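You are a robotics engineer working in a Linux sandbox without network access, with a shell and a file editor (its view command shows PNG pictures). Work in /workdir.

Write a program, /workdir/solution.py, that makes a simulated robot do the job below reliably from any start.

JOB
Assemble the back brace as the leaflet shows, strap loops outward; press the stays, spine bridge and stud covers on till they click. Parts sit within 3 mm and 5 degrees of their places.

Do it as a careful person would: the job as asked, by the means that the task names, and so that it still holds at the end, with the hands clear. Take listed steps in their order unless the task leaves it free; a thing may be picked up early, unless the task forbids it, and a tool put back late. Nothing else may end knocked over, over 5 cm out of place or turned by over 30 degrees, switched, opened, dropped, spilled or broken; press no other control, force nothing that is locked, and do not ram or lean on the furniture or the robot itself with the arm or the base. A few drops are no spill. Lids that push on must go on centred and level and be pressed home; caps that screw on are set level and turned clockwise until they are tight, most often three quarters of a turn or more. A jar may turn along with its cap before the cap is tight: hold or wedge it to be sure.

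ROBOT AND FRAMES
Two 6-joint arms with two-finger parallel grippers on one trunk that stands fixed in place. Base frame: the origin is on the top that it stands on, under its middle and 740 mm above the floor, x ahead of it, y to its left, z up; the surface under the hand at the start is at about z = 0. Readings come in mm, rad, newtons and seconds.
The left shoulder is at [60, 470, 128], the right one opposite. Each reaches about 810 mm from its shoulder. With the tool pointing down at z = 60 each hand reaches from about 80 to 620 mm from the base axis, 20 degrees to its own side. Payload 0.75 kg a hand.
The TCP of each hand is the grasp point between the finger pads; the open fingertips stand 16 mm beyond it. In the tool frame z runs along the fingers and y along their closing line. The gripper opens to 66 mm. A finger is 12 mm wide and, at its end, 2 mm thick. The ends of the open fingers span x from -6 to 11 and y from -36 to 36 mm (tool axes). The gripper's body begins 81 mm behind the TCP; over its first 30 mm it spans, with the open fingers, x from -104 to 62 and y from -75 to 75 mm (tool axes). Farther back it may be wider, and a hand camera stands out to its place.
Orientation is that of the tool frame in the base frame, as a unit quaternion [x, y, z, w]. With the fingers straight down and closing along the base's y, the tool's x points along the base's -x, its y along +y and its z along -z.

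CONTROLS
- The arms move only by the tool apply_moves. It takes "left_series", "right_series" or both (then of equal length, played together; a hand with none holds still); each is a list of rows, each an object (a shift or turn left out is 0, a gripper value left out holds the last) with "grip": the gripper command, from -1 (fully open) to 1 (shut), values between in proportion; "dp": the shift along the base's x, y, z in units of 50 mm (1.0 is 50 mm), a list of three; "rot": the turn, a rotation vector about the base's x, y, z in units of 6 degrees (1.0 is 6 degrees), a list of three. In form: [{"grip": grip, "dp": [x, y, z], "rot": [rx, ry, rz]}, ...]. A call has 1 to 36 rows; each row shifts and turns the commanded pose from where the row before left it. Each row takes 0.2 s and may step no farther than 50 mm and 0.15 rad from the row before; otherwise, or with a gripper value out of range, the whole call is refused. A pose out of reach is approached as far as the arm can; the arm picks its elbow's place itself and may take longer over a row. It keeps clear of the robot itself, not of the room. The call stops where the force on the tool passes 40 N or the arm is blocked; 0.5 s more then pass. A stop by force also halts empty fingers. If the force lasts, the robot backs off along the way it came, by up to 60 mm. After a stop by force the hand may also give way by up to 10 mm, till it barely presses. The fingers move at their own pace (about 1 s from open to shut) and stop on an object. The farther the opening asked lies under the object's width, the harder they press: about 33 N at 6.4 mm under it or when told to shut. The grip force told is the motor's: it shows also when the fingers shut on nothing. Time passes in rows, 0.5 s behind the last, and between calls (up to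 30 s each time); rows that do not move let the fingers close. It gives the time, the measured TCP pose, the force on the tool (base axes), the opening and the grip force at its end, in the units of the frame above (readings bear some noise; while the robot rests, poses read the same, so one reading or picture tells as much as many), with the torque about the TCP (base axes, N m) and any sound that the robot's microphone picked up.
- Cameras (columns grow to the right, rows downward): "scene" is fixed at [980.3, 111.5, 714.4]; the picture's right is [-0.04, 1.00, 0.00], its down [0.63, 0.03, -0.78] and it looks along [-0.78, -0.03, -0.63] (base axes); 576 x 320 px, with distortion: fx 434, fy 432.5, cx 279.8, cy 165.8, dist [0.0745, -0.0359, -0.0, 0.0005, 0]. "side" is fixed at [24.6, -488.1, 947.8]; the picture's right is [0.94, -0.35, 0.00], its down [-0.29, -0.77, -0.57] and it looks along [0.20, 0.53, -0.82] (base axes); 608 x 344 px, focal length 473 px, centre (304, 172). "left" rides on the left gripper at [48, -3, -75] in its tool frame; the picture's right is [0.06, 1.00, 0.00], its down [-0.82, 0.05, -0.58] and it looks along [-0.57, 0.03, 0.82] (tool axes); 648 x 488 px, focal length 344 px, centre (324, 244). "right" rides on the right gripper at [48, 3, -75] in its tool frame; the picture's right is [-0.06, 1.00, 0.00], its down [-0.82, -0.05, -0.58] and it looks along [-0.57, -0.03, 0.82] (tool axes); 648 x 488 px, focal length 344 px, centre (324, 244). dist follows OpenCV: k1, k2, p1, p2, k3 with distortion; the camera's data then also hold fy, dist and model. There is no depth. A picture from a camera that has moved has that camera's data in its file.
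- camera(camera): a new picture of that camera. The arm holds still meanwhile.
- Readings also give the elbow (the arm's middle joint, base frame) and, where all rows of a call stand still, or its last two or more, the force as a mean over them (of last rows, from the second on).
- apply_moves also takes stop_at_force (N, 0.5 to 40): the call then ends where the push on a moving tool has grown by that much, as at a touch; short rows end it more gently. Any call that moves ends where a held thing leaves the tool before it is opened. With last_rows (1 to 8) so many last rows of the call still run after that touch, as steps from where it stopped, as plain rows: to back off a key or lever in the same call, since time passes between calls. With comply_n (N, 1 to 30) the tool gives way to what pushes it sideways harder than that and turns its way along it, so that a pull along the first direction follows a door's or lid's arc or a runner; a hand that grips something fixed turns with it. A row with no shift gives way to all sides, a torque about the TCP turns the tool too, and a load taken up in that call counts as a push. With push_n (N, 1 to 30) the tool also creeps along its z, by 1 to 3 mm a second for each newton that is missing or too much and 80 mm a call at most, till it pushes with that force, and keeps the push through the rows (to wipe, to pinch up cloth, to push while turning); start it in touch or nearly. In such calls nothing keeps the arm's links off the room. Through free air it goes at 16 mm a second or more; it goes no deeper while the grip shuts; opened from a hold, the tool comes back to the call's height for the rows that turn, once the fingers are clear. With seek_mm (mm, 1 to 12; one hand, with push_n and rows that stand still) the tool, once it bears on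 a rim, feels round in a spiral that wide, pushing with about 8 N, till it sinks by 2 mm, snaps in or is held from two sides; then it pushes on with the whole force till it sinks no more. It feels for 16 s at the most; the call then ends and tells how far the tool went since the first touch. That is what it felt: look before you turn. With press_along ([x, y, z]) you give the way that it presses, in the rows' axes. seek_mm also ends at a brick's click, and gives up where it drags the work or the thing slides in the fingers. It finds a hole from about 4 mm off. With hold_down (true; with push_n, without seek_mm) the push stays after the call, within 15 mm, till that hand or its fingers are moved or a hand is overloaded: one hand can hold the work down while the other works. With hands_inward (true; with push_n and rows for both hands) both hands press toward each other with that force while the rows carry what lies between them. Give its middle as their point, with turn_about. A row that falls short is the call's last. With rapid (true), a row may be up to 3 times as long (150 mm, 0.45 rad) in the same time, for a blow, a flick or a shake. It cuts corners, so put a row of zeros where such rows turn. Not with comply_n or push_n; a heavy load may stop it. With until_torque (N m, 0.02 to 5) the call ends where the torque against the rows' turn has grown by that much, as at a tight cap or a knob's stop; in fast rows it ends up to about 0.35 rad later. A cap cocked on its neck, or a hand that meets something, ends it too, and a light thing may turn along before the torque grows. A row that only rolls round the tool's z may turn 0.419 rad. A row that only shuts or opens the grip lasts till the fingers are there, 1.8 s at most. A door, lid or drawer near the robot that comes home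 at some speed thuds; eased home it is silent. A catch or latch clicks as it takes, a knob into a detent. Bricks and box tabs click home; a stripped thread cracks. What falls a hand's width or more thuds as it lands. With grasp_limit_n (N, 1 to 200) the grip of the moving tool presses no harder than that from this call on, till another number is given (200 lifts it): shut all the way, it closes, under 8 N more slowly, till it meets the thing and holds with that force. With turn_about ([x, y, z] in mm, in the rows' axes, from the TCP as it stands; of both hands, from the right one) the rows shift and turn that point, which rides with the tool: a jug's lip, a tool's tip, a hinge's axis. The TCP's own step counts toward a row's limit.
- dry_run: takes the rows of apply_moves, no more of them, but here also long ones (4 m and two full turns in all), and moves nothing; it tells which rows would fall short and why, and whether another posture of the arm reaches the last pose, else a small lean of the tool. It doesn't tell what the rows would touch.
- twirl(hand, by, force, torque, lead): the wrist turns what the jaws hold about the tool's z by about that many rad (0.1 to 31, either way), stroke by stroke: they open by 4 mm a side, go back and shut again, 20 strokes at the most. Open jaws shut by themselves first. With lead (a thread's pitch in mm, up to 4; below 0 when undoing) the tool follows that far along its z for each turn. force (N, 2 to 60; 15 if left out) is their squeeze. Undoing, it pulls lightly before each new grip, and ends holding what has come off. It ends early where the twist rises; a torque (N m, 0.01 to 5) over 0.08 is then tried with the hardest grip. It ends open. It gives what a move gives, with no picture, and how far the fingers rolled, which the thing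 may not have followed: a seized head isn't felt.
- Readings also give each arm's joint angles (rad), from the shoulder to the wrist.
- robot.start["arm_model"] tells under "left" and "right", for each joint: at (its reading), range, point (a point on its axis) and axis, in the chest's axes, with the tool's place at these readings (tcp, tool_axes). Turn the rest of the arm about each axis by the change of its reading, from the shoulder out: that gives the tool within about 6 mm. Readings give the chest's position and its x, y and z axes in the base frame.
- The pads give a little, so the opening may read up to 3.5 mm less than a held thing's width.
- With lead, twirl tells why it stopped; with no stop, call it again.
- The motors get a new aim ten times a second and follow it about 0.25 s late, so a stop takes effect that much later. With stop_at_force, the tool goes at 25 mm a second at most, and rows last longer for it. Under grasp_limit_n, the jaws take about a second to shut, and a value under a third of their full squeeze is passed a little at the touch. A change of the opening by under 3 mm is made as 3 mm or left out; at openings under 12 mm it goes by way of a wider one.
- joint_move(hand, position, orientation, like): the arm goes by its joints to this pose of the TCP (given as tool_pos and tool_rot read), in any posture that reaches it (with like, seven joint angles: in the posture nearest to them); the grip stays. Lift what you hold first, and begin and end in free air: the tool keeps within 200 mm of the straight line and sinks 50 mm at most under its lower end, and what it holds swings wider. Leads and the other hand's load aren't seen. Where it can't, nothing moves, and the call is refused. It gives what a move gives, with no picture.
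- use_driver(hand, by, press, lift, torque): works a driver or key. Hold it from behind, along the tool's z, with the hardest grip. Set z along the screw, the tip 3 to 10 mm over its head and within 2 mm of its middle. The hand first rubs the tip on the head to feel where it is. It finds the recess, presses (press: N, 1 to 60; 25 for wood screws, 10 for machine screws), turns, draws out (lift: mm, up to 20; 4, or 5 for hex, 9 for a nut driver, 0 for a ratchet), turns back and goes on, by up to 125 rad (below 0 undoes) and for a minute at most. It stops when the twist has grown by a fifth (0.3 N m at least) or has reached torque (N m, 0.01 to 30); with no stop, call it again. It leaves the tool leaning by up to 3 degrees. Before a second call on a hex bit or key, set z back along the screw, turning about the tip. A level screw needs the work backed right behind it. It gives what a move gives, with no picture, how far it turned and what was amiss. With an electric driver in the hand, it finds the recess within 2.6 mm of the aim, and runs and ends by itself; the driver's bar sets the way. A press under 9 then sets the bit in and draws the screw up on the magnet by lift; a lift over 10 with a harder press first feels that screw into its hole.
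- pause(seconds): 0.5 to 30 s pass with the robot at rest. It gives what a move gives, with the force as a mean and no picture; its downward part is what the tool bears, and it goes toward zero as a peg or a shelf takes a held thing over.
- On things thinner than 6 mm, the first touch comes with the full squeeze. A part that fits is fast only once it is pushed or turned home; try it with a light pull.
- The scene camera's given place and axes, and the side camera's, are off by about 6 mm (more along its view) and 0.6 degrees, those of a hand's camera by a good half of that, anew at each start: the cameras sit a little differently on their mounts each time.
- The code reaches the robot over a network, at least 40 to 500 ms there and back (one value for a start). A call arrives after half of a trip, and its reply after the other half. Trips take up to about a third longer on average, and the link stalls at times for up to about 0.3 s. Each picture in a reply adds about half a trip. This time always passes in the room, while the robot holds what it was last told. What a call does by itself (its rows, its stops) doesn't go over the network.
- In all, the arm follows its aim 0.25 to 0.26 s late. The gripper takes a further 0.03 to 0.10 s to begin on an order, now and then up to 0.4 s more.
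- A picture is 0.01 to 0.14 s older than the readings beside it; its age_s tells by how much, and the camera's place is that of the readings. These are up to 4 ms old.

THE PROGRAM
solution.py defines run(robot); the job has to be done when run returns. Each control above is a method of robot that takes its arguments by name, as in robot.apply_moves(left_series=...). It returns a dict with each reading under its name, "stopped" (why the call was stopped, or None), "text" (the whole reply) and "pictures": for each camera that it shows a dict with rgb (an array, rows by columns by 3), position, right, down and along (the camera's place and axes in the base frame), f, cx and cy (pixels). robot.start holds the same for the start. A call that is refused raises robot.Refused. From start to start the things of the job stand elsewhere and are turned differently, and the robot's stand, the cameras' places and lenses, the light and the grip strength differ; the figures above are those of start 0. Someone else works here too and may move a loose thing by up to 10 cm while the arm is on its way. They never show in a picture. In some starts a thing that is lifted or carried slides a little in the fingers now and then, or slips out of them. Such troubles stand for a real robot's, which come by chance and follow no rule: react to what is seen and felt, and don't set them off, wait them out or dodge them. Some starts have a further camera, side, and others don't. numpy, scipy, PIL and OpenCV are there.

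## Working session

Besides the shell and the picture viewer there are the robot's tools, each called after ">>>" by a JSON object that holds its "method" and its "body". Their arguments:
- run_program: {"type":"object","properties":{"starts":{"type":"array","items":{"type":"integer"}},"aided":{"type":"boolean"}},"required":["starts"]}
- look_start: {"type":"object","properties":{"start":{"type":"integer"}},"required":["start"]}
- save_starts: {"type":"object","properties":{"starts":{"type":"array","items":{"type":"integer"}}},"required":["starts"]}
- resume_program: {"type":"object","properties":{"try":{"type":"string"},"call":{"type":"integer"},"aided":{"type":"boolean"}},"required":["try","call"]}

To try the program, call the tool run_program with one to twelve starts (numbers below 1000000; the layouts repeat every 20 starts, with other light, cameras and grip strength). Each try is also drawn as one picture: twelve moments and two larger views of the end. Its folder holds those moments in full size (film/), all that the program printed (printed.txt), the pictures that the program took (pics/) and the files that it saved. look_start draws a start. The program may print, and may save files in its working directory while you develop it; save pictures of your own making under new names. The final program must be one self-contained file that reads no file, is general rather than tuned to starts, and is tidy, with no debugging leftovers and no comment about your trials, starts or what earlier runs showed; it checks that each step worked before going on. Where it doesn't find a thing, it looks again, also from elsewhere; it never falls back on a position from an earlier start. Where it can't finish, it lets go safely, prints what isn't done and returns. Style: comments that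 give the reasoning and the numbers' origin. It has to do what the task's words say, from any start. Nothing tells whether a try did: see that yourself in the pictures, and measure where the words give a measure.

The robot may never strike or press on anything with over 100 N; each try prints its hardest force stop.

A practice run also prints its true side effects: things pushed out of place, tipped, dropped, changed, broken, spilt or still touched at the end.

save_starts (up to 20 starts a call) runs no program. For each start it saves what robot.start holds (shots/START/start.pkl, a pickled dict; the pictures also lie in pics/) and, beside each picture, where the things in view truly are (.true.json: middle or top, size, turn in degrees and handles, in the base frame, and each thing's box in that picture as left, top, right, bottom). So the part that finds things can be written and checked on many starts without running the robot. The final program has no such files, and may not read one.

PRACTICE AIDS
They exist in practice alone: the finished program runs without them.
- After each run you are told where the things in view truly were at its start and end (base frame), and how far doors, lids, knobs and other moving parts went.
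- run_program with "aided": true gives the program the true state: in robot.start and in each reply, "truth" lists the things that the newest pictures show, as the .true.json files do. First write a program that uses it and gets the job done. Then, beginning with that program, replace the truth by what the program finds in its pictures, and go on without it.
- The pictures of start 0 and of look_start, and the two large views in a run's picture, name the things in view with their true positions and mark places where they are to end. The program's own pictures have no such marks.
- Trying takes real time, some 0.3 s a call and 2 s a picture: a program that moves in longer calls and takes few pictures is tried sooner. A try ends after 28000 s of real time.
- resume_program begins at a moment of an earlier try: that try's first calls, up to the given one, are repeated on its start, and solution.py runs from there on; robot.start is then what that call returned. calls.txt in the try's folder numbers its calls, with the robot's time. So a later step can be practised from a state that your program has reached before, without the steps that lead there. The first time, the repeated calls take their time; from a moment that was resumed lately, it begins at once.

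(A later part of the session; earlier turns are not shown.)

```bash
cd /workdir; cat src/f_arm.py src/g_room.py
```

```text
# ----------------------------------------------------------------------------------------------
# An arm: its kinematics, what its readings get wrong, and moves that allow for its friction.
# ----------------------------------------------------------------------------------------------

DOWN = np.diag([-1.0, 1.0, -1.0])  # fingers straight down, closing along y
FULL_OPENING = 66.0
WRIST_FOLD, WRIST_REACH = 215.0, 566.0  # shoulder to wrist; the controller gives about 180 to 575
MAST_BERTH = 85.0  # the mast's radius of 22, half the wrist's width of 90, and some room
ROW_SHIFT, ROW_TURN = 35.0, 0.135  # below the 50 mm and 0.15 rad that a row may step
# A moving joint trails its command by its friction over its stiffness, and all rest a little off
# it for their weight (rad, shoulder to wrist; read off slow sweeps to and fro).
FRICTION = np.array([4.5, 11.5, 7.0, 4.0, 2.5, 5.0]) / 1000
STIFFNESS = np.array([43, 265, 227, 10.4, 37, 10.4]) * 1000  # N mm for each rad
DROOP = np.array([0.0, 0.039, 0.033, 0.1, 0.05, 0.0]) / 1000  # rad for each mm of the gripper's lever


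class Trouble(Exception):
    """A step went wrong in a way that a fresh look and another try may mend."""


def orthonormal(columns):
    left, _, right = np.linalg.svd(np.transpose(columns))
    return left @ right


def leaning(yaw=0.0, pitch=0.0):
    """Tool axes, turned by yaw from DOWN, with the fingertips swung away from the camera by pitch."""
    return rot(Z * yaw) @ rot(-Y * pitch) @ DOWN


def turning(axes, points, about):
    """The step of a pose at `about` for a unit turn round each axis: one column each."""
    return np.vstack([np.cross(axes, about - points).T, np.transpose(axes)])


def shifting(pivot, about):
    """Turns a step of a body about the pivot into the same step about another point."""
    return np.c_[np.eye(6, 3), turning(np.eye(3), pivot, about)]


class Chain:
    """The six joints as robot.start["arm_model"] gives them."""

    def __init__(self, model, chest):
        self.used = [i for i, (low, high) in enumerate(model["range"]) if low < high]
        self.at, self.range, self.points, self.axes = (
            np.array(model[key], float)[self.used] for key in ("at", "range", "point", "axis"))
        self.points, self.axes = self.points + chest, unit(self.axes)
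        self.tool = pose(np.add(model["tcp"], chest), orthonormal(model["tool_axes"]))
        self.shoulder = self.points[1]
        self.wrist = apply(inv(self.tool), self.points[4])

    def forward(self, joints):
        """The tool's pose, and each joint's axis and a point on it."""
        T, axes, points = np.eye(4), np.empty((6, 3)), np.empty((6, 3))
        for i, (axis, point) in enumerate(zip(self.axes, self.points)):
            axes[i], points[i] = T[:3, :3] @ axis, apply(T, point)
            turn = rot(axis * (joints[i] - self.at[i]))
            T = T @ pose(point - turn @ point, turn)
        return T @ self.tool, axes, points

    def inverse(self, target, joints):
        """Newton's method from the given joints on."""
        for _ in range(40):
            T, axes, points = self.forward(joints)
            step = np.linalg.solve(turning(axes, points, T[:3, 3]), gap(target, T))
            largest = np.abs(step).max()
            joints = joints + step * min(1, 0.4 / max(largest, 1e-9))
            if largest < 1e-4:
                break
        return joints

    def stretch(self, target):
        return np.linalg.norm(apply(target, self.wrist) - self.shoulder)

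    def posture(self, target):
        """The joints that reach the pose with the elbow up, or None."""
        if not WRIST_FOLD < self.stretch(target) < WRIST_REACH:
            return None
        out, now = apply(target, self.wrist) - self.shoulder, self.points[4] - self.shoulder
        # The mast stands at the origin, and the arm's links pass over the line from shoulder to wrist.
        share = np.clip(-self.shoulder[:2] @ out[:2] / (out[:2] @ out[:2]), 0, 1)
        if np.linalg.norm(self.shoulder[:2] + share * out[:2]) < MAST_BERTH:
            return None
        swing = wrap(np.arctan2(out[1], out[0]) - np.arctan2(now[1], now[0]))
        joints = self.at + np.eye(6)[0] * swing * self.axes[0, 2]
        T, axes, _ = self.forward(joints)
        joints[5] += wrap(yaw_of(target) - yaw_of(T)) * np.sign(axes[5, 2])
        joints = self.inverse(target, joints)
        joints[5] = wrap(joints[5])
        free = (joints > self.range[:, 0] + 0.12) & (joints < self.range[:, 1] - 0.12)
        return joints if free.all() and joints[4] > 0.5 else None  # a straight wrist steers badly


class Arm:
    """Poses are true ones, in the frame in which the panel is located, unless they are called read."""

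    # Unknown at the start: the joints' zeros (the robot's data give 2 to 6 degrees in all), where
    # the arm stands from the panel, and what the fingers leave open about the camera's mount.
    PRIOR = np.diag(1 / np.r_[(np.array([0.1, 1.5, 1.5, 3.0, 2.5, 3.0]) * DEG) ** 2,
                              np.diag(spread(40, 40, 6, 0.4, 0.4, 6)), np.diag(spread(0.4, 0.4, 0.6, 0.2, 0.2, 0.2))])
    UNEXPLAINED = spread(0.2, 0.2, 0.2, 0.06, 0.06, 0.06)  # of the camera's pose, once these are known

    def __init__(self, robot, hand):
        self.robot, self.hand = robot, hand
        self.side = 1 if hand == "left" else -1
        start = robot.start
        self.chain = Chain(start["arm_model"][hand], np.array(start["chest position"]))
        self.base = np.eye(4)  # the robot's base frame in the world frame, roughly
        self.errors, self.covariance = np.zeros(18), np.linalg.inv(self.PRIOR)
        self.sightings = []
        self.clicks = 0
        self.joints = self.chain.at
        self.note(start)
        self.find_mount(start["pictures"].get(hand) or robot.camera(camera=hand)["pictures"][hand])
        self.drift, self.friction = np.zeros(6), FRICTION
        self.take_aim()

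    # Readings and their errors.

    def call(self, control, **arguments):
        reply = getattr(self.robot, control)(**arguments)
        self.clicks += any(sound in str(reply.get("heard")) for sound in ("snap", "click"))
        if self.hand + "_tool_pos" in reply:
            self.note(reply)
        return reply

    def note(self, reply):
        read = pose(reply[self.hand + "_tool_pos"], Rotation.from_quat(reply[self.hand + "_tool_rot"]).as_matrix())
        self.joints = self.chain.inverse(read, np.array(reply[self.hand + "_joint angles"])[self.chain.used])
        self.opening = reply[self.hand + "_grip_width"]
        self.force = np.array(reply[self.hand + "_force"])
        self.reply = reply  #DEBUG

    def stand(self):
        shoulder = pose(self.chain.shoulder)
        return nudged(self.base @ shoulder, self.errors[6:12]) @ inv(shoulder)

    def tool(self, joints=None):
        return self.stand() @ self.chain.forward((self.joints if joints is None else joints) + self.errors[:6])[0]

    def rates(self, joints, about):
        """The step of a pose that rides with the tool at `about`, for a unit turn of each joint."""
        _, axes, points = self.chain.forward(joints + self.errors[:6])
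        stand = self.stand()
        return turning(axes @ stand[:3, :3].T, apply(stand, points), about)

    def solve(self, target, near=None):
        """The readings at which the tool truly has that pose."""
        target = inv(self.stand()) @ target
        if near is not None:
            return self.chain.inverse(target, near + self.errors[:6]) - self.errors[:6]
        joints = self.chain.posture(target)
        return None if joints is None else joints - self.errors[:6]

    def stretch(self, target):
        return self.chain.stretch(inv(self.stand()) @ target)

    # The camera.

    def find_mount(self, picture):
        """The camera's true pose on the gripper, from where it sees the fingers."""
        camera = pose(picture["position"], orthonormal([picture[key] for key in ("right", "down", "along")]))
        self.read_mount = inv(self.chain.forward(self.joints)[0]) @ camera
        guess = inv(self.read_mount)
        lever = shifting(np.zeros(3), guess[:3, 3])
        fit = Fit([View(picture, np.eye(4))], [(finger_shape(self.opening), np.eye(4))], guess,
                  lever @ spread(2.2, 2.2, 4.5, 0.35, 0.35, 0.35) @ lever.T)
        self.finger_mount = inv(fit.pose)

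    def camera(self, joints):
        """The camera's pose, and its step for each of the unknown errors."""
        tool = self.tool(joints)
        camera = tool @ nudged(self.finger_mount, self.errors[12:])
        about = camera[:3, 3]
        stand = shifting(apply(self.stand(), self.chain.shoulder), about)
        return camera, np.c_[self.rates(joints, about), stand, np.kron(np.eye(2), tool[:3, :3])]

    def look(self):
        picture = self.call("camera", camera=self.hand)["pictures"][self.hand]
        camera = pose(picture["position"], orthonormal([picture[key] for key in ("right", "down", "along")]))
        joints = self.chain.inverse(camera @ inv(self.read_mount), self.joints)
        view = View(picture, self.camera(joints)[0])
        view.arm, view.joints, view.opening = self, joints, self.opening
        view.free = free_of_fingers(view, self.finger_mount, self.opening)
        return view

    def sight(self, view, bodies, others=(), guess=None):
        """Fits fixed bodies, given in the world frame, to a view.  Returns the fit and the camera's
        pose that it implies.  A guess is a camera pose and its covariance about the world's origin."""
        camera, rates = self.camera(view.joints)
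        if guess is None:
            lever = shifting(camera[:3, 3], np.zeros(3))
            guess = camera, lever @ (rates @ self.covariance @ rates.T + 2 * self.UNEXPLAINED) @ lever.T
        view.camera = guess[0]
        fit = Fit([view], bodies, np.eye(4), guess[1], others)
        view.camera = camera
        return fit, inv(fit.pose) @ guess[0]

    def learn(self, view, fit, camera):
        """Adds a sighting and solves for the errors again, from all sightings so far."""
        lever = shifting(camera[:3, 3], np.zeros(3))
        information = lever.T @ fit.information @ lever
        information = np.linalg.solve(np.eye(6) + information @ self.UNEXPLAINED, information)
        self.sightings.append((view.joints, camera, information))
        for _ in range(4):
            normal, pull = self.PRIOR.copy(), -self.PRIOR @ self.errors
            for joints, seen, information in self.sightings:
                expected, rates = self.camera(joints)
                miss = gap(seen, expected)
                weight = 1 if seen is camera and _ < 2 else 1 / (1 + miss @ information @ miss / 20)
                normal += weight * rates.T @ information @ rates
                pull += weight * rates.T @ information @ miss
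            self.covariance = np.linalg.inv(normal)
            self.errors = self.errors + self.covariance @ pull
        view.camera = self.camera(view.joints)[0]

    # Moving.

    def sag(self, joints):
        """How far each joint rests off its command, for the weight that hangs from it."""
        return self.drift - DROOP * self.rates(joints, apply(self.tool(joints), -120 * Z))[2]

    def take_aim(self):
        """Rows count from the commanded pose, which is unknown at the start and after a stop.  A
        move by joints to where the arm stands anyway sets it."""
        self.command = self.joints - self.sag(self.joints)
        self.aim = self.chain.forward(self.command)[0]
        like = np.zeros(7)
        like[self.chain.used] = self.command
        self.call("joint_move", hand=self.hand, position=list(self.aim[:3, 3]), like=list(like),
                  orientation=list(Rotation.from_matrix(self.aim[:3, :3]).as_quat()))

    def rows(self, rows):
        return self.call("apply_moves", **{self.hand + "_series": rows})

    def send(self, commands, opening=None, rest=1, shift=ROW_SHIFT):
        """Takes the commanded joints through the given ones."""
        rows = []
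        for command in commands:
            change, pace = command - self.command, 0
            for joints in np.linspace(self.command, command, 5):
                T, axes, points = self.chain.forward(joints)
                step = turning(axes, points, T[:3, 3]) @ change
                pace = max(pace, np.linalg.norm(step[:3]) / shift, np.linalg.norm(step[3:]) / ROW_TURN)
            count = int(max(pace, np.abs(change).max() / ROW_TURN)) + 1
            for joints in np.linspace(self.command, command, count + 1)[1:]:
                aim = self.chain.forward(joints)[0]
                step = gap(aim, self.aim)
                rows.append({"dp": list(step[:3] / 50), "rot": list(step[3:] / (6 * DEG))})
                self.aim = aim
            self.command = command
        rows += [{} for _ in range(rest)]
        if opening is not None:
            rows[0]["grip"] = 1 - 2 * opening / FULL_OPENING
        for first in range(0, len(rows), 36):
            stopped = self.rows(rows[first:first + 36])["stopped"]
            if stopped:
                self.rows([{"dp": [0, 0, 0.3]}] * 2 + [{}])  # a move by joints has to begin in free air
                self.take_aim()
                raise Trouble(f"the {self.hand} arm was stopped: {stopped}")

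    def follow(self, path, **options):
        """Takes the readings through the given joints: each command leads by its joint's friction."""
        commands, before = [], self.joints
        for joints in path:
            went, before = joints - before, joints
            commands.append(joints - self.sag(joints) + self.friction * np.clip(went / (0.3 * FRICTION), -1, 1))
        self.send(commands, **options)
        miss = np.clip(self.joints - path[-1], -0.008, 0.008) * (np.abs(went) > 2 * FRICTION)
        self.drift = self.drift + 0.15 * miss
        self.friction = np.clip(self.friction - 0.1 * miss * np.sign(went), FRICTION / 2, FRICTION * 2)

    def straight(self, target, pitch=20.0):
        """Joints along the straight line from the tool to the target."""
        start, path = self.tool(), [self.joints]
        step = gap(target, start)
        count = int(np.linalg.norm(step[:3]) / pitch) + 1
        for share in np.arange(1, count + 1) / count:
            path.append(self.solve(nudged(start, step * share), path[-1]))
        return path[1:]

    def slide(self, target, **options):
        self.follow(self.straight(target), **options)

    def miss(self, target, point):
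        return apply(target, point) - apply(self.tool(), point)

    def sink(self, depth, target=None, point=TIP, gain=0.5):
        """A short step down, steering a point of the tool toward its place in the target pose.

        Going down keeps shoulder, elbow and wrist sliding, so they follow small corrections; the
        controller scatters their aims by half a millimetre, hence the gain.  The other joints
        stand still, and are taken across their play only where they are out."""
        now = self.tool()
        rates = self.rates(self.joints, apply(now, point))
        across = unit(rates[:3, 0])
        miss = np.zeros(3) if target is None else self.miss(target, point) * [1, 1, 0]
        shift = gain * (miss - across * (miss @ across)) - Z * depth
        change = np.linalg.solve(rates, np.r_[shift, 0, 0, 0])
        command = self.command + change
        turns = np.zeros(6)
        if abs(miss @ across) > 0.25:
            turns[0] = miss @ across / np.linalg.norm(rates[:3, 0])
        yaw = 0 if target is None else gap(target, now)[5] - turns[0] * rates[5, 0]
        if abs(yaw) > 0.25 * DEG:
            turns[5] = yaw / rates[5, 5]
        still = [0, 3, 5]
        turns += change * (np.abs(change) > 0.001)
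        command[still] = (self.joints - self.sag(self.joints) + turns + 0.8 * self.friction * np.sign(turns))[still]
        self.send([command], shift=2.0)

    def settle(self, target, point=TIP, steps=4, opening=None):
        """Comes down on the target in steps of 2.5 mm."""
        final = self.solve(target, self.joints)
        above = self.solve(raised(target, 2.5 * steps), final)
        self.follow([self.solve(raised(target, 2.5 * steps + 14), above)], opening=opening, rest=0)
        self.follow([above], shift=6.0)
        for left in range(steps, 0, -1):
            self.sink(max(1.6, -self.miss(target, point)[2] / left), target, point, 0.8 if left == steps else 0.5)
            if self.miss(target, point)[2] > -0.8:
                break
        return self.miss(target, point)

    def lower(self, target, point=TIP, entry=0.0, stop=0.0):
        """Comes down to `stop` mm above the target, or till something bears about 5 N (the arm gives
        0.9 N for each mm that it lags), and returns the height that is left.  Below the entry the
        work guides the hand, so it is steered no longer."""
        self.settle(raised(target, entry + 3), point)
        lag, height = 0.0, -self.miss(target, point)[2]
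        while height > stop + 0.6 and lag < 5.5:
            guided = height < entry - 3.5
            depth = np.clip(height - stop, 2, 4) if guided and lag < 1.5 else 2.0
            self.sink(depth, None if guided else target, point)
            before, height = height, -self.miss(target, point)[2]
            lag = max(lag + depth - (before - height), 0)
            self.debug_trace(self.miss(target, point))  #DEBUG
        return height

    def relax(self):
        """Takes back whatever the arm bears on."""
        self.follow([self.joints], shift=8.0)

    def jaws(self, opening):
        self.rows([{"grip": 1 - 2 * opening / FULL_OPENING}])

    def push(self, joints, force):
        """Bears straight down at those joints' pose.  The arm is a spring that is softer in some
        directions than in others, so each joint is commanded past them by its own share."""
        torques = -force * self.rates(joints, apply(self.tool(joints), TIP))[2]
        self.send([joints - self.sag(joints) + torques / STIFFNESS], shift=4.0)

# ----------------------------------------------------------------------------------------------
# Room for the hand: a map of heights, one cell to the mm.
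# ----------------------------------------------------------------------------------------------

MAP_CORNER, MAP_CELLS = np.array([-520, -680]), np.array([800, 1360])
BASKET_HEIGHT = 101.0  # triangulated, as is the leaflet's lean of 30 degrees
LEAFLET_LEAN = 30 * DEG
MAST = ((47, 50), (34, 150), (22, 900))  # radius and height of its foot, clamp and pole
ARM_FOOT = ((108, 15), (72, 170))


def cells(points):
    at = np.clip(np.rint(points[..., :2]).astype(int) - MAP_CORNER, 0, MAP_CELLS - 1)
    return at[..., 0], at[..., 1]


def columns(shape, T):
    """For each solid of a body, the whole mm that it covers: x, y, lowest and highest z."""
    for planes, corners in zip(shape.solids, shape.corners):
        corners = apply(T, corners)
        spans = (np.arange(np.floor(low), high + 1) for low, high in zip(corners.min(0)[:2], corners.max(0)))
        flat = np.stack(np.meshgrid(*spans), -1).reshape(-1, 2)
        normals = planes[:, :3] @ T[:3, :3].T
        rise = np.where(np.abs(normals[:, 2]) < 1e-6, 1e-6, normals[:, 2])
        z = (normals @ T[:3, 3] - planes[:, 3] - flat @ normals[:, :2].T + 1e-3) / rise
        low, high = z[:, rise < 0].max(1), z[:, rise > 0].min(1)
        yield np.c_[flat, low, high][high > low]


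def stamped(heights, bodies):
    heights = heights.copy()
    for body in bodies:
        for block in columns(*body):
            heights[cells(block)] = np.maximum(heights[cells(block)], block[:, 3])
    return heights


def underside(kind, pitch=2):
    blocks = np.vstack(list(columns(kind.shape, np.eye(4))))
    points = blocks[(blocks[:, :2] % pitch == 0).all(1), :3]
    return points - Z * points[:, 2].min()


def resting(kind, x, y, yaw, heights):
    """The pose in which the part lies as low as the things under it allow."""
    points = apply(level(0, 0, 0, yaw), underside(kind))
    lift = heights[cells(points + [x, y, 0])] - points[:, 2]
    # The pull toward level settles a part whose middle lies just over an edge.
    z, *slopes = linprog([1, 0.3, 0.3, 0.3, 0.3], -np.c_[np.ones(len(points)), points[:, :2], -points[:, :2]], -lift).x
    up = unit([slopes[2] - slopes[0], slopes[3] - slopes[1], 1])
    return pose((x, y, z), rot(unit(np.cross(Z, up)) * np.arccos(up[2])) @ rot(Z * yaw))


def tall_things(base, shoulders, basket):
    """Heights of the robot's mast and feet, the basket and the leaflet.  The strip behind the board
    is kept clear as if the leaflet stood all along it."""
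    shape = Shape()
    for centre, drums in [((0, 0, 0), MAST)] + [(shoulder, ARM_FOOT) for shoulder in shoulders]:
        for radius, height in drums:
            shape.prism(circle(radius, *apply(base, centre)[:2]), 0, height, None)
    if basket is not None:
        shape.prism(basket, 0, BASKET_HEIGHT, None)
    behind = np.arange(MAP_CELLS[0]) + MAP_CORNER[0] - BOARD[:, 0].max() - 2
    leaflet = np.repeat(np.maximum(behind / np.tan(LEAFLET_LEAN), 0)[:, None], MAP_CELLS[1], 1)
    return stamped(leaflet.astype(np.float32), [(shape, np.eye(4))])


def hand_points():
    """Points on one finger (y counts from its pad) and on the rest of the hand, in the tool frame.
    Measured in the other hand's pictures; they agree with the spans in the robot's data."""
    finger = []
    for z in np.r_[16:-10:-2, -10:-74:-6]:
        front, back, outside = (np.interp(-z, [-16, 40, 52, 73], values) for values in
                                ([-1.2, -25, -31, -26], [8.6, 22, 29, 26], [1.8, 27, 28, 28]))
        finger += [(x, y, z) for x in np.linspace(front, back, int((back - front) / 4) + 2)
                   for y in np.linspace(0, outside, int(outside / 6) + 2)]
    body = []
    boxes = (((-33, 28), (-77, 77), (-100, -73)),  # the fingers' rail
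             ((25, 62), (-15, 15), (-95, -70)),  # camera
             ((-106, -30), (-38, 38), (-133, -90)),  # the housing in front
             ((-38, 25), (-45, 45), (-220, -100)))  # wrist
    for box in boxes:
        grid = np.stack(np.meshgrid(*(np.linspace(a, b, (b - a) // 9 + 2) for a, b in box)), -1).reshape(-1, 3)
        body.append(grid[np.isin(grid[:, 0], box[0]) | np.isin(grid[:, 1], box[1]) | (grid[:, 2] == box[2][1])])
    return np.array(finger), np.vstack(body)


FINGER_POINTS, BODY_POINTS = hand_points()


def hand_at(opening):
    return np.vstack([finger_points(FINGER_POINTS, opening, side) for side in (-1, 1)] + [BODY_POINTS])


class Room:
    MARGINS = (1.5, 3.0, 5.0)  # mm to the side; the first is three times the arm's usual miss

    def __init__(self, heights):
        self.heights = heights
        x, y = np.mgrid[-5:6, -5:6]
        self.widened = [cv2.dilate(heights, (np.hypot(x, y) <= margin).astype(np.uint8)) for margin in self.MARGINS]

    def margin(self, points, above=0.6):
        """The widest of the margins that the points keep, or 0.  The map has no overhangs, so the
        way straight up from there is as free."""
        at = cells(points)
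        free = [margin for margin, heights in zip(self.MARGINS, self.widened) if (points[:, 2] - heights[at]).min() > above]
        return max(free, default=0)
```

```bash
cd /workdir; cat src/h_find.py src/i_plan.py
```

```text
# ----------------------------------------------------------------------------------------------
# Finding things that may lie anywhere.
# ----------------------------------------------------------------------------------------------

def dark_spots(view):
    """Where small round spots lie at the panel's height that hold less blue than their surroundings."""
    blue = np.log(view.smooth[..., 2] + 8)
    spots = []
    for size in (1.6, 2.6, 4.2):  # px; a vent is 5 to 16 px wide from 400 to 120 mm
        inner = cv2.GaussianBlur(blue, (0, 0), size * 0.6)
        ring = np.rint(circle(2.6 * size, corners=10)).astype(int)
        depth = np.min([np.roll(inner, (y, x), (0, 1)) for x, y in ring], 0) - inner
        rows, columns = np.nonzero((depth > 0.08) & (depth == cv2.dilate(depth, np.ones((7, 7)))) & view.free)
        spots += [(depth[r, c], c, r) for r, c in zip(rows, columns)]
    found = []
    for _, column, row in sorted(spots, reverse=True):
        point = view.on_plane([column, row], PANEL_TOP)
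        if np.linalg.norm(point - view.camera[:3, 3]) < 520 and all(np.hypot(*(point[:2] - p)) > 6 for p in found):
            found.append(point[:2])
    return np.array(found[:120]).reshape(-1, 2)


def similarity(model, seen):
    """Factor and origin that take points, given as complex numbers, onto others."""
    centred = model - model.mean()
    factor = np.vdot(centred, seen) / np.vdot(centred, centred)
    return factor, seen.mean() - factor * model.mean()


def panel_guesses(view):
    """Camera poses in the world frame under which the panel's two rows of vents meet such spots."""
    spots = dark_spots(view) @ [1, 1j]
    vents = VENTS @ [1, 1j]
    ranked = {}
    for a, b in itertools.permutations(spots, 2):
        if abs(abs(b - a) / 32 - 1) > 0.14:  # a tilt of some degrees changes the scale so much
            continue
        for first in vents[:5]:
            scale, centre = (b - a) / 32, a - first * (b - a) / 32
            for limit in (6, 4, 3):
                distance = np.abs(spots - (centre + scale * vents)[:, None])
                met = distance.min(1) < limit
                if met.sum() < 6:
                    break
                scale, centre = similarity(vents[met], spots[distance.argmin(1)[met]])
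            else:
                if min(met[:7].sum(), met[7:].sum()) >= 2:
                    key = (round(centre.real / 8), round(centre.imag / 8), round(np.angle(scale) / 0.3))
                    ranked[key] = met.sum(), VENTS[met], spots[distance.argmin(1)[met]]
    guesses = []
    for _, model, seen in sorted(ranked.values(), key=lambda entry: -entry[0])[:5]:
        pixels = view.project(np.c_[seen.real, seen.imag, np.full(len(seen), PANEL_TOP)])
        lens = np.array([[view.f, 0, view.centre[0]], [0, view.f, view.centre[1]], [0, 0, 1]])
        for sign in (1, -1):  # the vents look the same from either end
            points = np.c_[sign * model, np.full(len(model), PANEL_TOP)]
            scale, centre = similarity(sign * model @ [1, 1j], seen)
            rough = inv(view.camera) @ level(centre.real, centre.imag, 0, np.angle(scale))
            turn, shift = cv2.solvePnPRefineLM(points, pixels, lens, None, rotvec(rough[:3, :3]), rough[:3, 3].copy())
            guesses.append(inv(pose(shift.ravel(), rot(turn))))
    return guesses


def find_panel(view):
    """The panel's fit in a view of an arm that is not yet calibrated, and the camera's pose."""
    best = None
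    for camera in panel_guesses(view):
        if np.linalg.norm(camera[2, :3] - view.camera[2, :3]) > 12 * DEG:
            continue
        fit, camera = view.arm.sight(view, [(PANEL, np.eye(4))], guess=(camera, spread(1, 1, 4, 1.5, 1.5, 1)))
        if fit.seen > 120 and fit.support > 0.65 and (best is None or fit.support > best[0].support):
            best = fit, camera
    return best


ALIKE = np.array([9, 9, 2, 0.04, 0.04, 9])  # poses that differ by less lead a fit to the same end
CELL = 2.0  # mm; the thinnest part is seven cells wide


def seen_from_above(views, z):
    """The views laid onto the plane at that height, each cell from the view that is most nearly
    above it: the cells' places, their colours' logarithms, and that view's number (or -1)."""
    points = np.stack(np.meshgrid(*(np.arange(0, n, CELL) for n in MAP_CELLS), z, indexing="ij"), -1)[:, :, 0]
    points[..., :2] += MAP_CORNER
    steepest, source = np.full(points.shape[:2], 0.45), np.full(points.shape[:2], -1)
    colours = np.full(points.shape, 150, np.float32)
    for number, view in enumerate(views):
        pixels, sight = view.project(points), unit(points - view.camera[:3, 3])
        better = view.shows(pixels) & (sight @ view.camera[:3, 2] > 0.3) & (-sight[..., 2] > steepest)
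        colours[better], steepest[better], source[better] = view.colours(pixels)[better], -sight[better, 2], number
    return points, np.log(colours + 8), source


def tinted(logs, tint):
    """Measures in which each colour stands out from board, table and panel.  They are differences
    of logarithms, so that the light's strength and cast only add a constant."""
    red, green, blue = np.moveaxis(logs, -1, 0)
    return {PURPLE: (red + blue) / 2 - green, ORANGE: red - blue, WHITE: 2 * blue - red,
            DARK: -logs.max(-1) - np.maximum(red - green, 0)}[tint]


def find_basket(views):
    """The outline of the green basket at the height of its rim, or None."""
    points, logs, _ = seen_from_above(views, BASKET_HEIGHT)
    green = (tinted(logs, PURPLE) < -0.45).astype(np.uint8)  # the basket has about -0.9, the table -0.15
    green = cv2.morphologyEx(green, cv2.MORPH_OPEN, np.ones((2, 2), np.uint8))
    count, labels, stats, _ = cv2.connectedComponentsWithStats(cv2.dilate(green, np.ones((9, 9), np.uint8)))
    if count < 2 or stats[1:, cv2.CC_STAT_AREA].max() < 1000:
        return None
    inside = points[(labels == 1 + stats[1:, cv2.CC_STAT_AREA].argmax()) & (green > 0), :2]
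    return inside[ConvexHull(inside).vertices]


def likeness(values, kind):
    """For each cell, how well the part's outline parts its colour from that around it (the
    difference of the means over the scatter), at the best yaw; and that yaw."""
    length, width, _ = kind.size
    reach = int(np.hypot(length, width) / 2 / CELL) + 5
    x, y = np.mgrid[-reach:reach + 1, -reach:reach + 1] * CELL
    best, yaws = np.zeros_like(values), np.zeros_like(values)
    for yaw in np.arange(0, np.pi, 5 * DEG) if kind.turns else [0]:
        along, across = x * np.cos(yaw) + y * np.sin(yaw), y * np.cos(yaw) - x * np.sin(yaw)
        out = np.maximum(np.abs(along) - length / 2, np.abs(across) - width / 2) if kind.turns else np.hypot(x, y) - width / 2
        moments = []
        for zone in (out < -1.5, (out > 2.5) & (out < 8)):
            mean, square = (cv2.filter2D(v, -1, zone.astype(np.float32) / zone.sum()) for v in (values, values ** 2))
            moments += [mean, np.maximum(square - mean ** 2, 0)]
        score = (moments[0] - moments[2]) / np.sqrt(moments[1] + moments[3] + 0.01)
        yaws[score > best] = yaw
        best = np.maximum(best, score)
    return best, yaws


def doubt(T, sigmas, pivot=None):
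    """Covariance of the pose T from standard deviations along and about its own axes."""
    lever = shifting(T[:3, 3] if pivot is None else pivot, T[:3, 3]) @ np.kron(np.eye(2), T[:3, :3])
    return lever @ spread(*sigmas) @ lever.T


def fit_lying(views, kind, x, y, yaw, ground, others, shift=3.0, turn=3.0, before=None):
    """Fits a part that lies at about that place.  What it rests on gives its height and tilt better
    than a picture can; next to an edge there are several ways for it to lie, and each is tried, as
    is the pose that it had before.  A tilted pose is freer to fit by chance and has to fit better."""
    guesses = [] if before is None else [before]
    for dx, dy in ((0, 0), (4, 0), (-4, 0), (0, 4), (0, -4)):
        T = resting(kind, x + dx, y + dy, yaw, ground)
        T[:2, 3] = x, y
        guesses = [other for other in guesses if other is not before or np.abs(gap(T, other) / ALIKE).max() > 1]
        if all(np.abs(gap(T, other) / ALIKE).max() > 1 for other in guesses):
            guesses.append(T)
    fits = []
    for T in guesses:
        free = 1 if tilt_of(T) < 0.01 else 3 if tilt_of(T) < 0.2 else 20
        sigmas = (shift, shift, 0.5 * free ** 0.5, 0.4 * free, 0.4 * free, turn)
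        fit = Fit(views, [(kind.shape, np.eye(4))], T, doubt(T, sigmas), others)
        fits.append((fit.support - 0.03 * np.log(free), fit))
    return max(fits, key=lambda entry: entry[0])[1]


def nearest(views, point):
    return sorted(views, key=lambda view: np.linalg.norm(view.camera[:3, 3] - point))[:4]


def find_parts(views, wanted, ground, blocked, bodies):
    """Finds the loose parts; wanted lists their kinds.  Cells that are blocked can hold none."""
    height = 15.0  # about the middle of the heights at which parts lie
    points, logs, source = seen_from_above(views, height)
    free = (source >= 0) & ~blocked[cells(points)]
    scores, yaws = {}, {}
    for kind in set(wanted):
        values = tinted(logs, kind.tint)
        scores[kind], yaws[kind] = likeness(values - np.median(values), kind)
        scores[kind][~free] = 0
    wanted, parts = list(wanted), []
    for _ in range(60):
        kind = max(wanted, key=lambda kind: scores[kind].max(), default=None)
        if kind is None or scores[kind].max() < 0.8:
            break
        cell = np.unravel_index(scores[kind].argmax(), free.shape)
        point, yaw, view = points[cell], yaws[kind][cell], views[source[cell]]
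        middle = resting(kind, *point[:2], yaw, ground)[2, 3] + kind.size[2] / 2
        x, y, _ = view.on_plane(view.project(point), middle)
        near = nearest(views, point)
        others = bodies + [part.body for part in parts if np.linalg.norm(part.pose[:3, 3] - point) < 150]
        fit = max((fit_lying(near, kind, x, y, yaw + flip, ground, others) for flip in ((0, np.pi) if kind.turns == 1 else (0,))),
                  key=lambda fit: fit.support)
        scores[kind][np.linalg.norm(points - point, axis=-1) < 12] = 0
        if fit.good:
            parts.append(Part(kind, fit.pose))
            wanted.remove(kind)
            taken = (np.abs(apply(inv(fit.pose), points)[..., :2]) < np.array(kind.size[:2]) / 2 + 4).all(-1)
            for score in scores.values():
                score[taken] = 0
    return parts

# ----------------------------------------------------------------------------------------------
# Planning: which hand takes a part, where, and at what lean.
# ----------------------------------------------------------------------------------------------

PITCHES = np.array([0, 10, -10, 18, -18, 26, 34]) * DEG  # a lean lengthens the reach
RELEASE = 7.0  # mm by which the jaws open beyond a part
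RUN_IN = 26.0  # mm that Arm.settle needs above its target


class Grip:
    """A way for the fingers to be at a kind of part; tool is the tool's pose in the part's frame."""

    def __init__(self, spot, opening, yaw, pitch, cost):
        axes = leaning(yaw, pitch)
        # A leaning fingertip reaches lowest with one corner of its 10 mm wide end.
        self.toe = TIP - 5 * np.sign(axes[2, 0].round(2)) * X
        self.tool = pose(spot + Z * (axes @ (TIP - self.toe))[2] - axes @ TIP, axes)
        self.opening, self.width = opening, opening - RELEASE
        self.drop = max(2 - spot[2], 0)  # it is let go this much early, to keep the tips 2 mm off the ground
        self.cost = cost + (pitch / (20 * DEG)) ** 2 + (spot[0] / 50) ** 2
        self.label = (round(spot[0]), float(spot[2]), round(yaw / DEG), round(pitch / DEG))  #DEBUG


def grips_for(kind):
    """Ways to hold it between the fingers."""
    yaws = (0, np.pi) if kind.turns == 1 else (0,)
    return [Grip(np.array([x, 0, depth]), width + RELEASE, yaw, pitch, 2 * kind.depths.index(depth))
            for (x, width), depth, yaw, pitch in itertools.product(kind.grips, kind.depths, yaws, PITCHES)]


def touches_for(kind):
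    """Ways to have the fingertips 1 mm over its top: apart where it is wide enough, which steadies
    it and leaves room for post or pin, and with their lowest corners on its middle."""
    touches = []
    for quarter, pitch in itertools.product(range({0: 1, 1: 4, 2: 2}[kind.turns]), PITCHES):
        touch = Grip(Z * (kind.size[2] + 1), 22 if kind.size[1 - quarter % 2] > 30 else 0, quarter * np.pi / 2, pitch, 0)
        touch.tool[:2, 3] -= apply(touch.tool, touch.toe)[:2]
        touches.append(touch)
    return touches


def ways(arm, kind, T, grips, room, lift=0.0, putting=False):
    """For each grip with which the arm can hold the part at T and that far above it: a cost, the
    pose of the part (of all in which it looks alike), and the room that the fingers have."""
    found = {}
    for grip in grips:
        hand, options = hand_at(grip.opening), []
        for alike in kind.alike(T):
            tool = raised(alike @ grip.tool, putting * grip.drop)
            stretch = max(arm.stretch(tool), arm.stretch(raised(tool, lift + RUN_IN)))
            margin = room.margin(apply(tool, hand)) if stretch < WRIST_REACH else 0
            if margin:
                out = unit(tool[:2, 3] - apply(arm.stand(), arm.chain.shoulder)[:2])
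                cost = (max(stretch - 530, 0) / 25) ** 2 + 9 / margin + 0.3 * (tool[:2, 0] @ out)
                options.append((cost, alike, margin))
        options.sort(key=lambda option: option[0])
        for option in options:
            if arm.solve(option[1] @ grip.tool) is not None:
                found[grip] = option
                break
    return found


class Transfer:
    """One hand's way of taking a part from one pose to another."""

    def __init__(self, arm, grip, start, end):
        self.arm, self.grip = arm, grip
        self.cost = grip.cost + start[0] + end[0]
        self.start, self.margin, self.end = start[1], start[2], end[1]


def cheapest(arm, starts, ends):
    transfers = [Transfer(arm, grip, starts[grip], ends[grip]) for grip in starts if grip in ends]
    return min(transfers, key=lambda transfer: transfer.cost, default=None)


def free_spots(kind, arms, room):
    """Level, empty places for a part, those first that lie nearest to both arms."""
    length, width, _ = kind.size
    border = np.array([length / 2 + 8, width / 2 + (24 if kind is CARRIER else 8)])
    patch = np.stack(np.meshgrid(*(np.linspace(-b, b, int(b) + 1) for b in border), 0), -1).reshape(-1, 3)
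    shoulders = np.array([apply(arm.stand(), arm.chain.shoulder)[:2] for arm in arms])
    grid = itertools.product(np.arange(-330, 0, 12), np.arange(-300, 301, 12))
    for x, y in sorted(grid, key=lambda spot: np.linalg.norm(shoulders - spot, axis=1).max()):
        for yaw in np.array([90, 0, 45, 135] if kind.turns else [0]) * DEG:
            heights = room.heights[cells(apply(level(x, y, 0, yaw), patch))]
            if np.ptp(heights) < 0.1 and heights[0] < BOARD_TOP + 0.1:
                yield level(x, y, heights[0], yaw)


def plan(arms, part, place, room, grips):
    """The next transfer of the part, and whether it ends at the place.  Where no one grip serves
    at both ends, the part is first laid down where the other hand, or another grip, can take it."""
    kind = part.kind
    starts = {arm: ways(arm, kind, part.pose, grips, room) for arm in arms}
    ends = {arm: ways(arm, kind, place, grips, room, kind.entry, True) for arm in arms}
    if not any(ends.values()):
        raise Trouble(f"there is no room for the hand at the {kind.name}'s place")
    options = [(transfer.cost, transfer, True) for arm in arms if (transfer := cheapest(arm, starts[arm], ends[arm]))]
    if any(starts.values()) and min((option[0] for option in options), default=99) > 14:
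        for spot in itertools.islice(free_spots(kind, arms, room), 0, 120, 3):
            puts = {arm: ways(arm, kind, spot, starts[arm], room, 0, True) for arm in arms}
            takes = {arm: ways(arm, kind, spot, ends[arm], room) for arm in arms}
            legs = [min(filter(None, transfers), key=lambda transfer: transfer.cost, default=None) for transfers in
                    ([cheapest(arm, starts[arm], puts[arm]) for arm in arms], [cheapest(arm, takes[arm], ends[arm]) for arm in arms])]
            if all(legs):
                options.append((legs[0].cost + legs[1].cost + 2, legs[0], False))
                if len(options) > 6:
                    break
    return min(options, key=lambda option: option[0])[1:] if options else (None, False)


def plan_touch(arms, part, room, shift=np.zeros(3)):
    """The arm, touch and tool pose with which to bear on the part's top, there and after the shift."""
    options = []
    for arm in arms:
        for touch, (cost, alike, _) in ways(arm, part.kind, part.pose, touches_for(part.kind), room).items():
            end = pose(shift) @ alike @ touch.tool
            if arm.solve(end) is not None and room.margin(apply(end, hand_at(touch.opening))):
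                options.append((cost + touch.cost, arm, touch, alike))
    return min(options, key=lambda option: option[0])[1:] if options else None


def plan_drag(arms, part, room):
    """For a part that lies too close to something to be gripped: the shortest shift over free ground
    that gives the fingers their full room, and the touch that drags it there."""
    kind = part.kind
    below = apply(part.pose, underside(kind))
    for distance, angle in itertools.product((20, 30, 45, 60), np.arange(0, 360, 30) * DEG):
        shift = rot(Z * angle) @ X * distance
        if all(room.margin(below + shift * share, above=-1.5) for share in np.linspace(8 / distance, 1, 8)):
            found = [ways(arm, kind, pose(shift) @ part.pose, grips_for(kind), room) for arm in arms]
            if any(option[2] == room.MARGINS[-1] for options in found for option in options.values()):
                if touch := plan_touch(arms, part, room, shift):
                    return touch, shift
    raise Trouble(f"the fingers cannot get at the {kind.name}")
```

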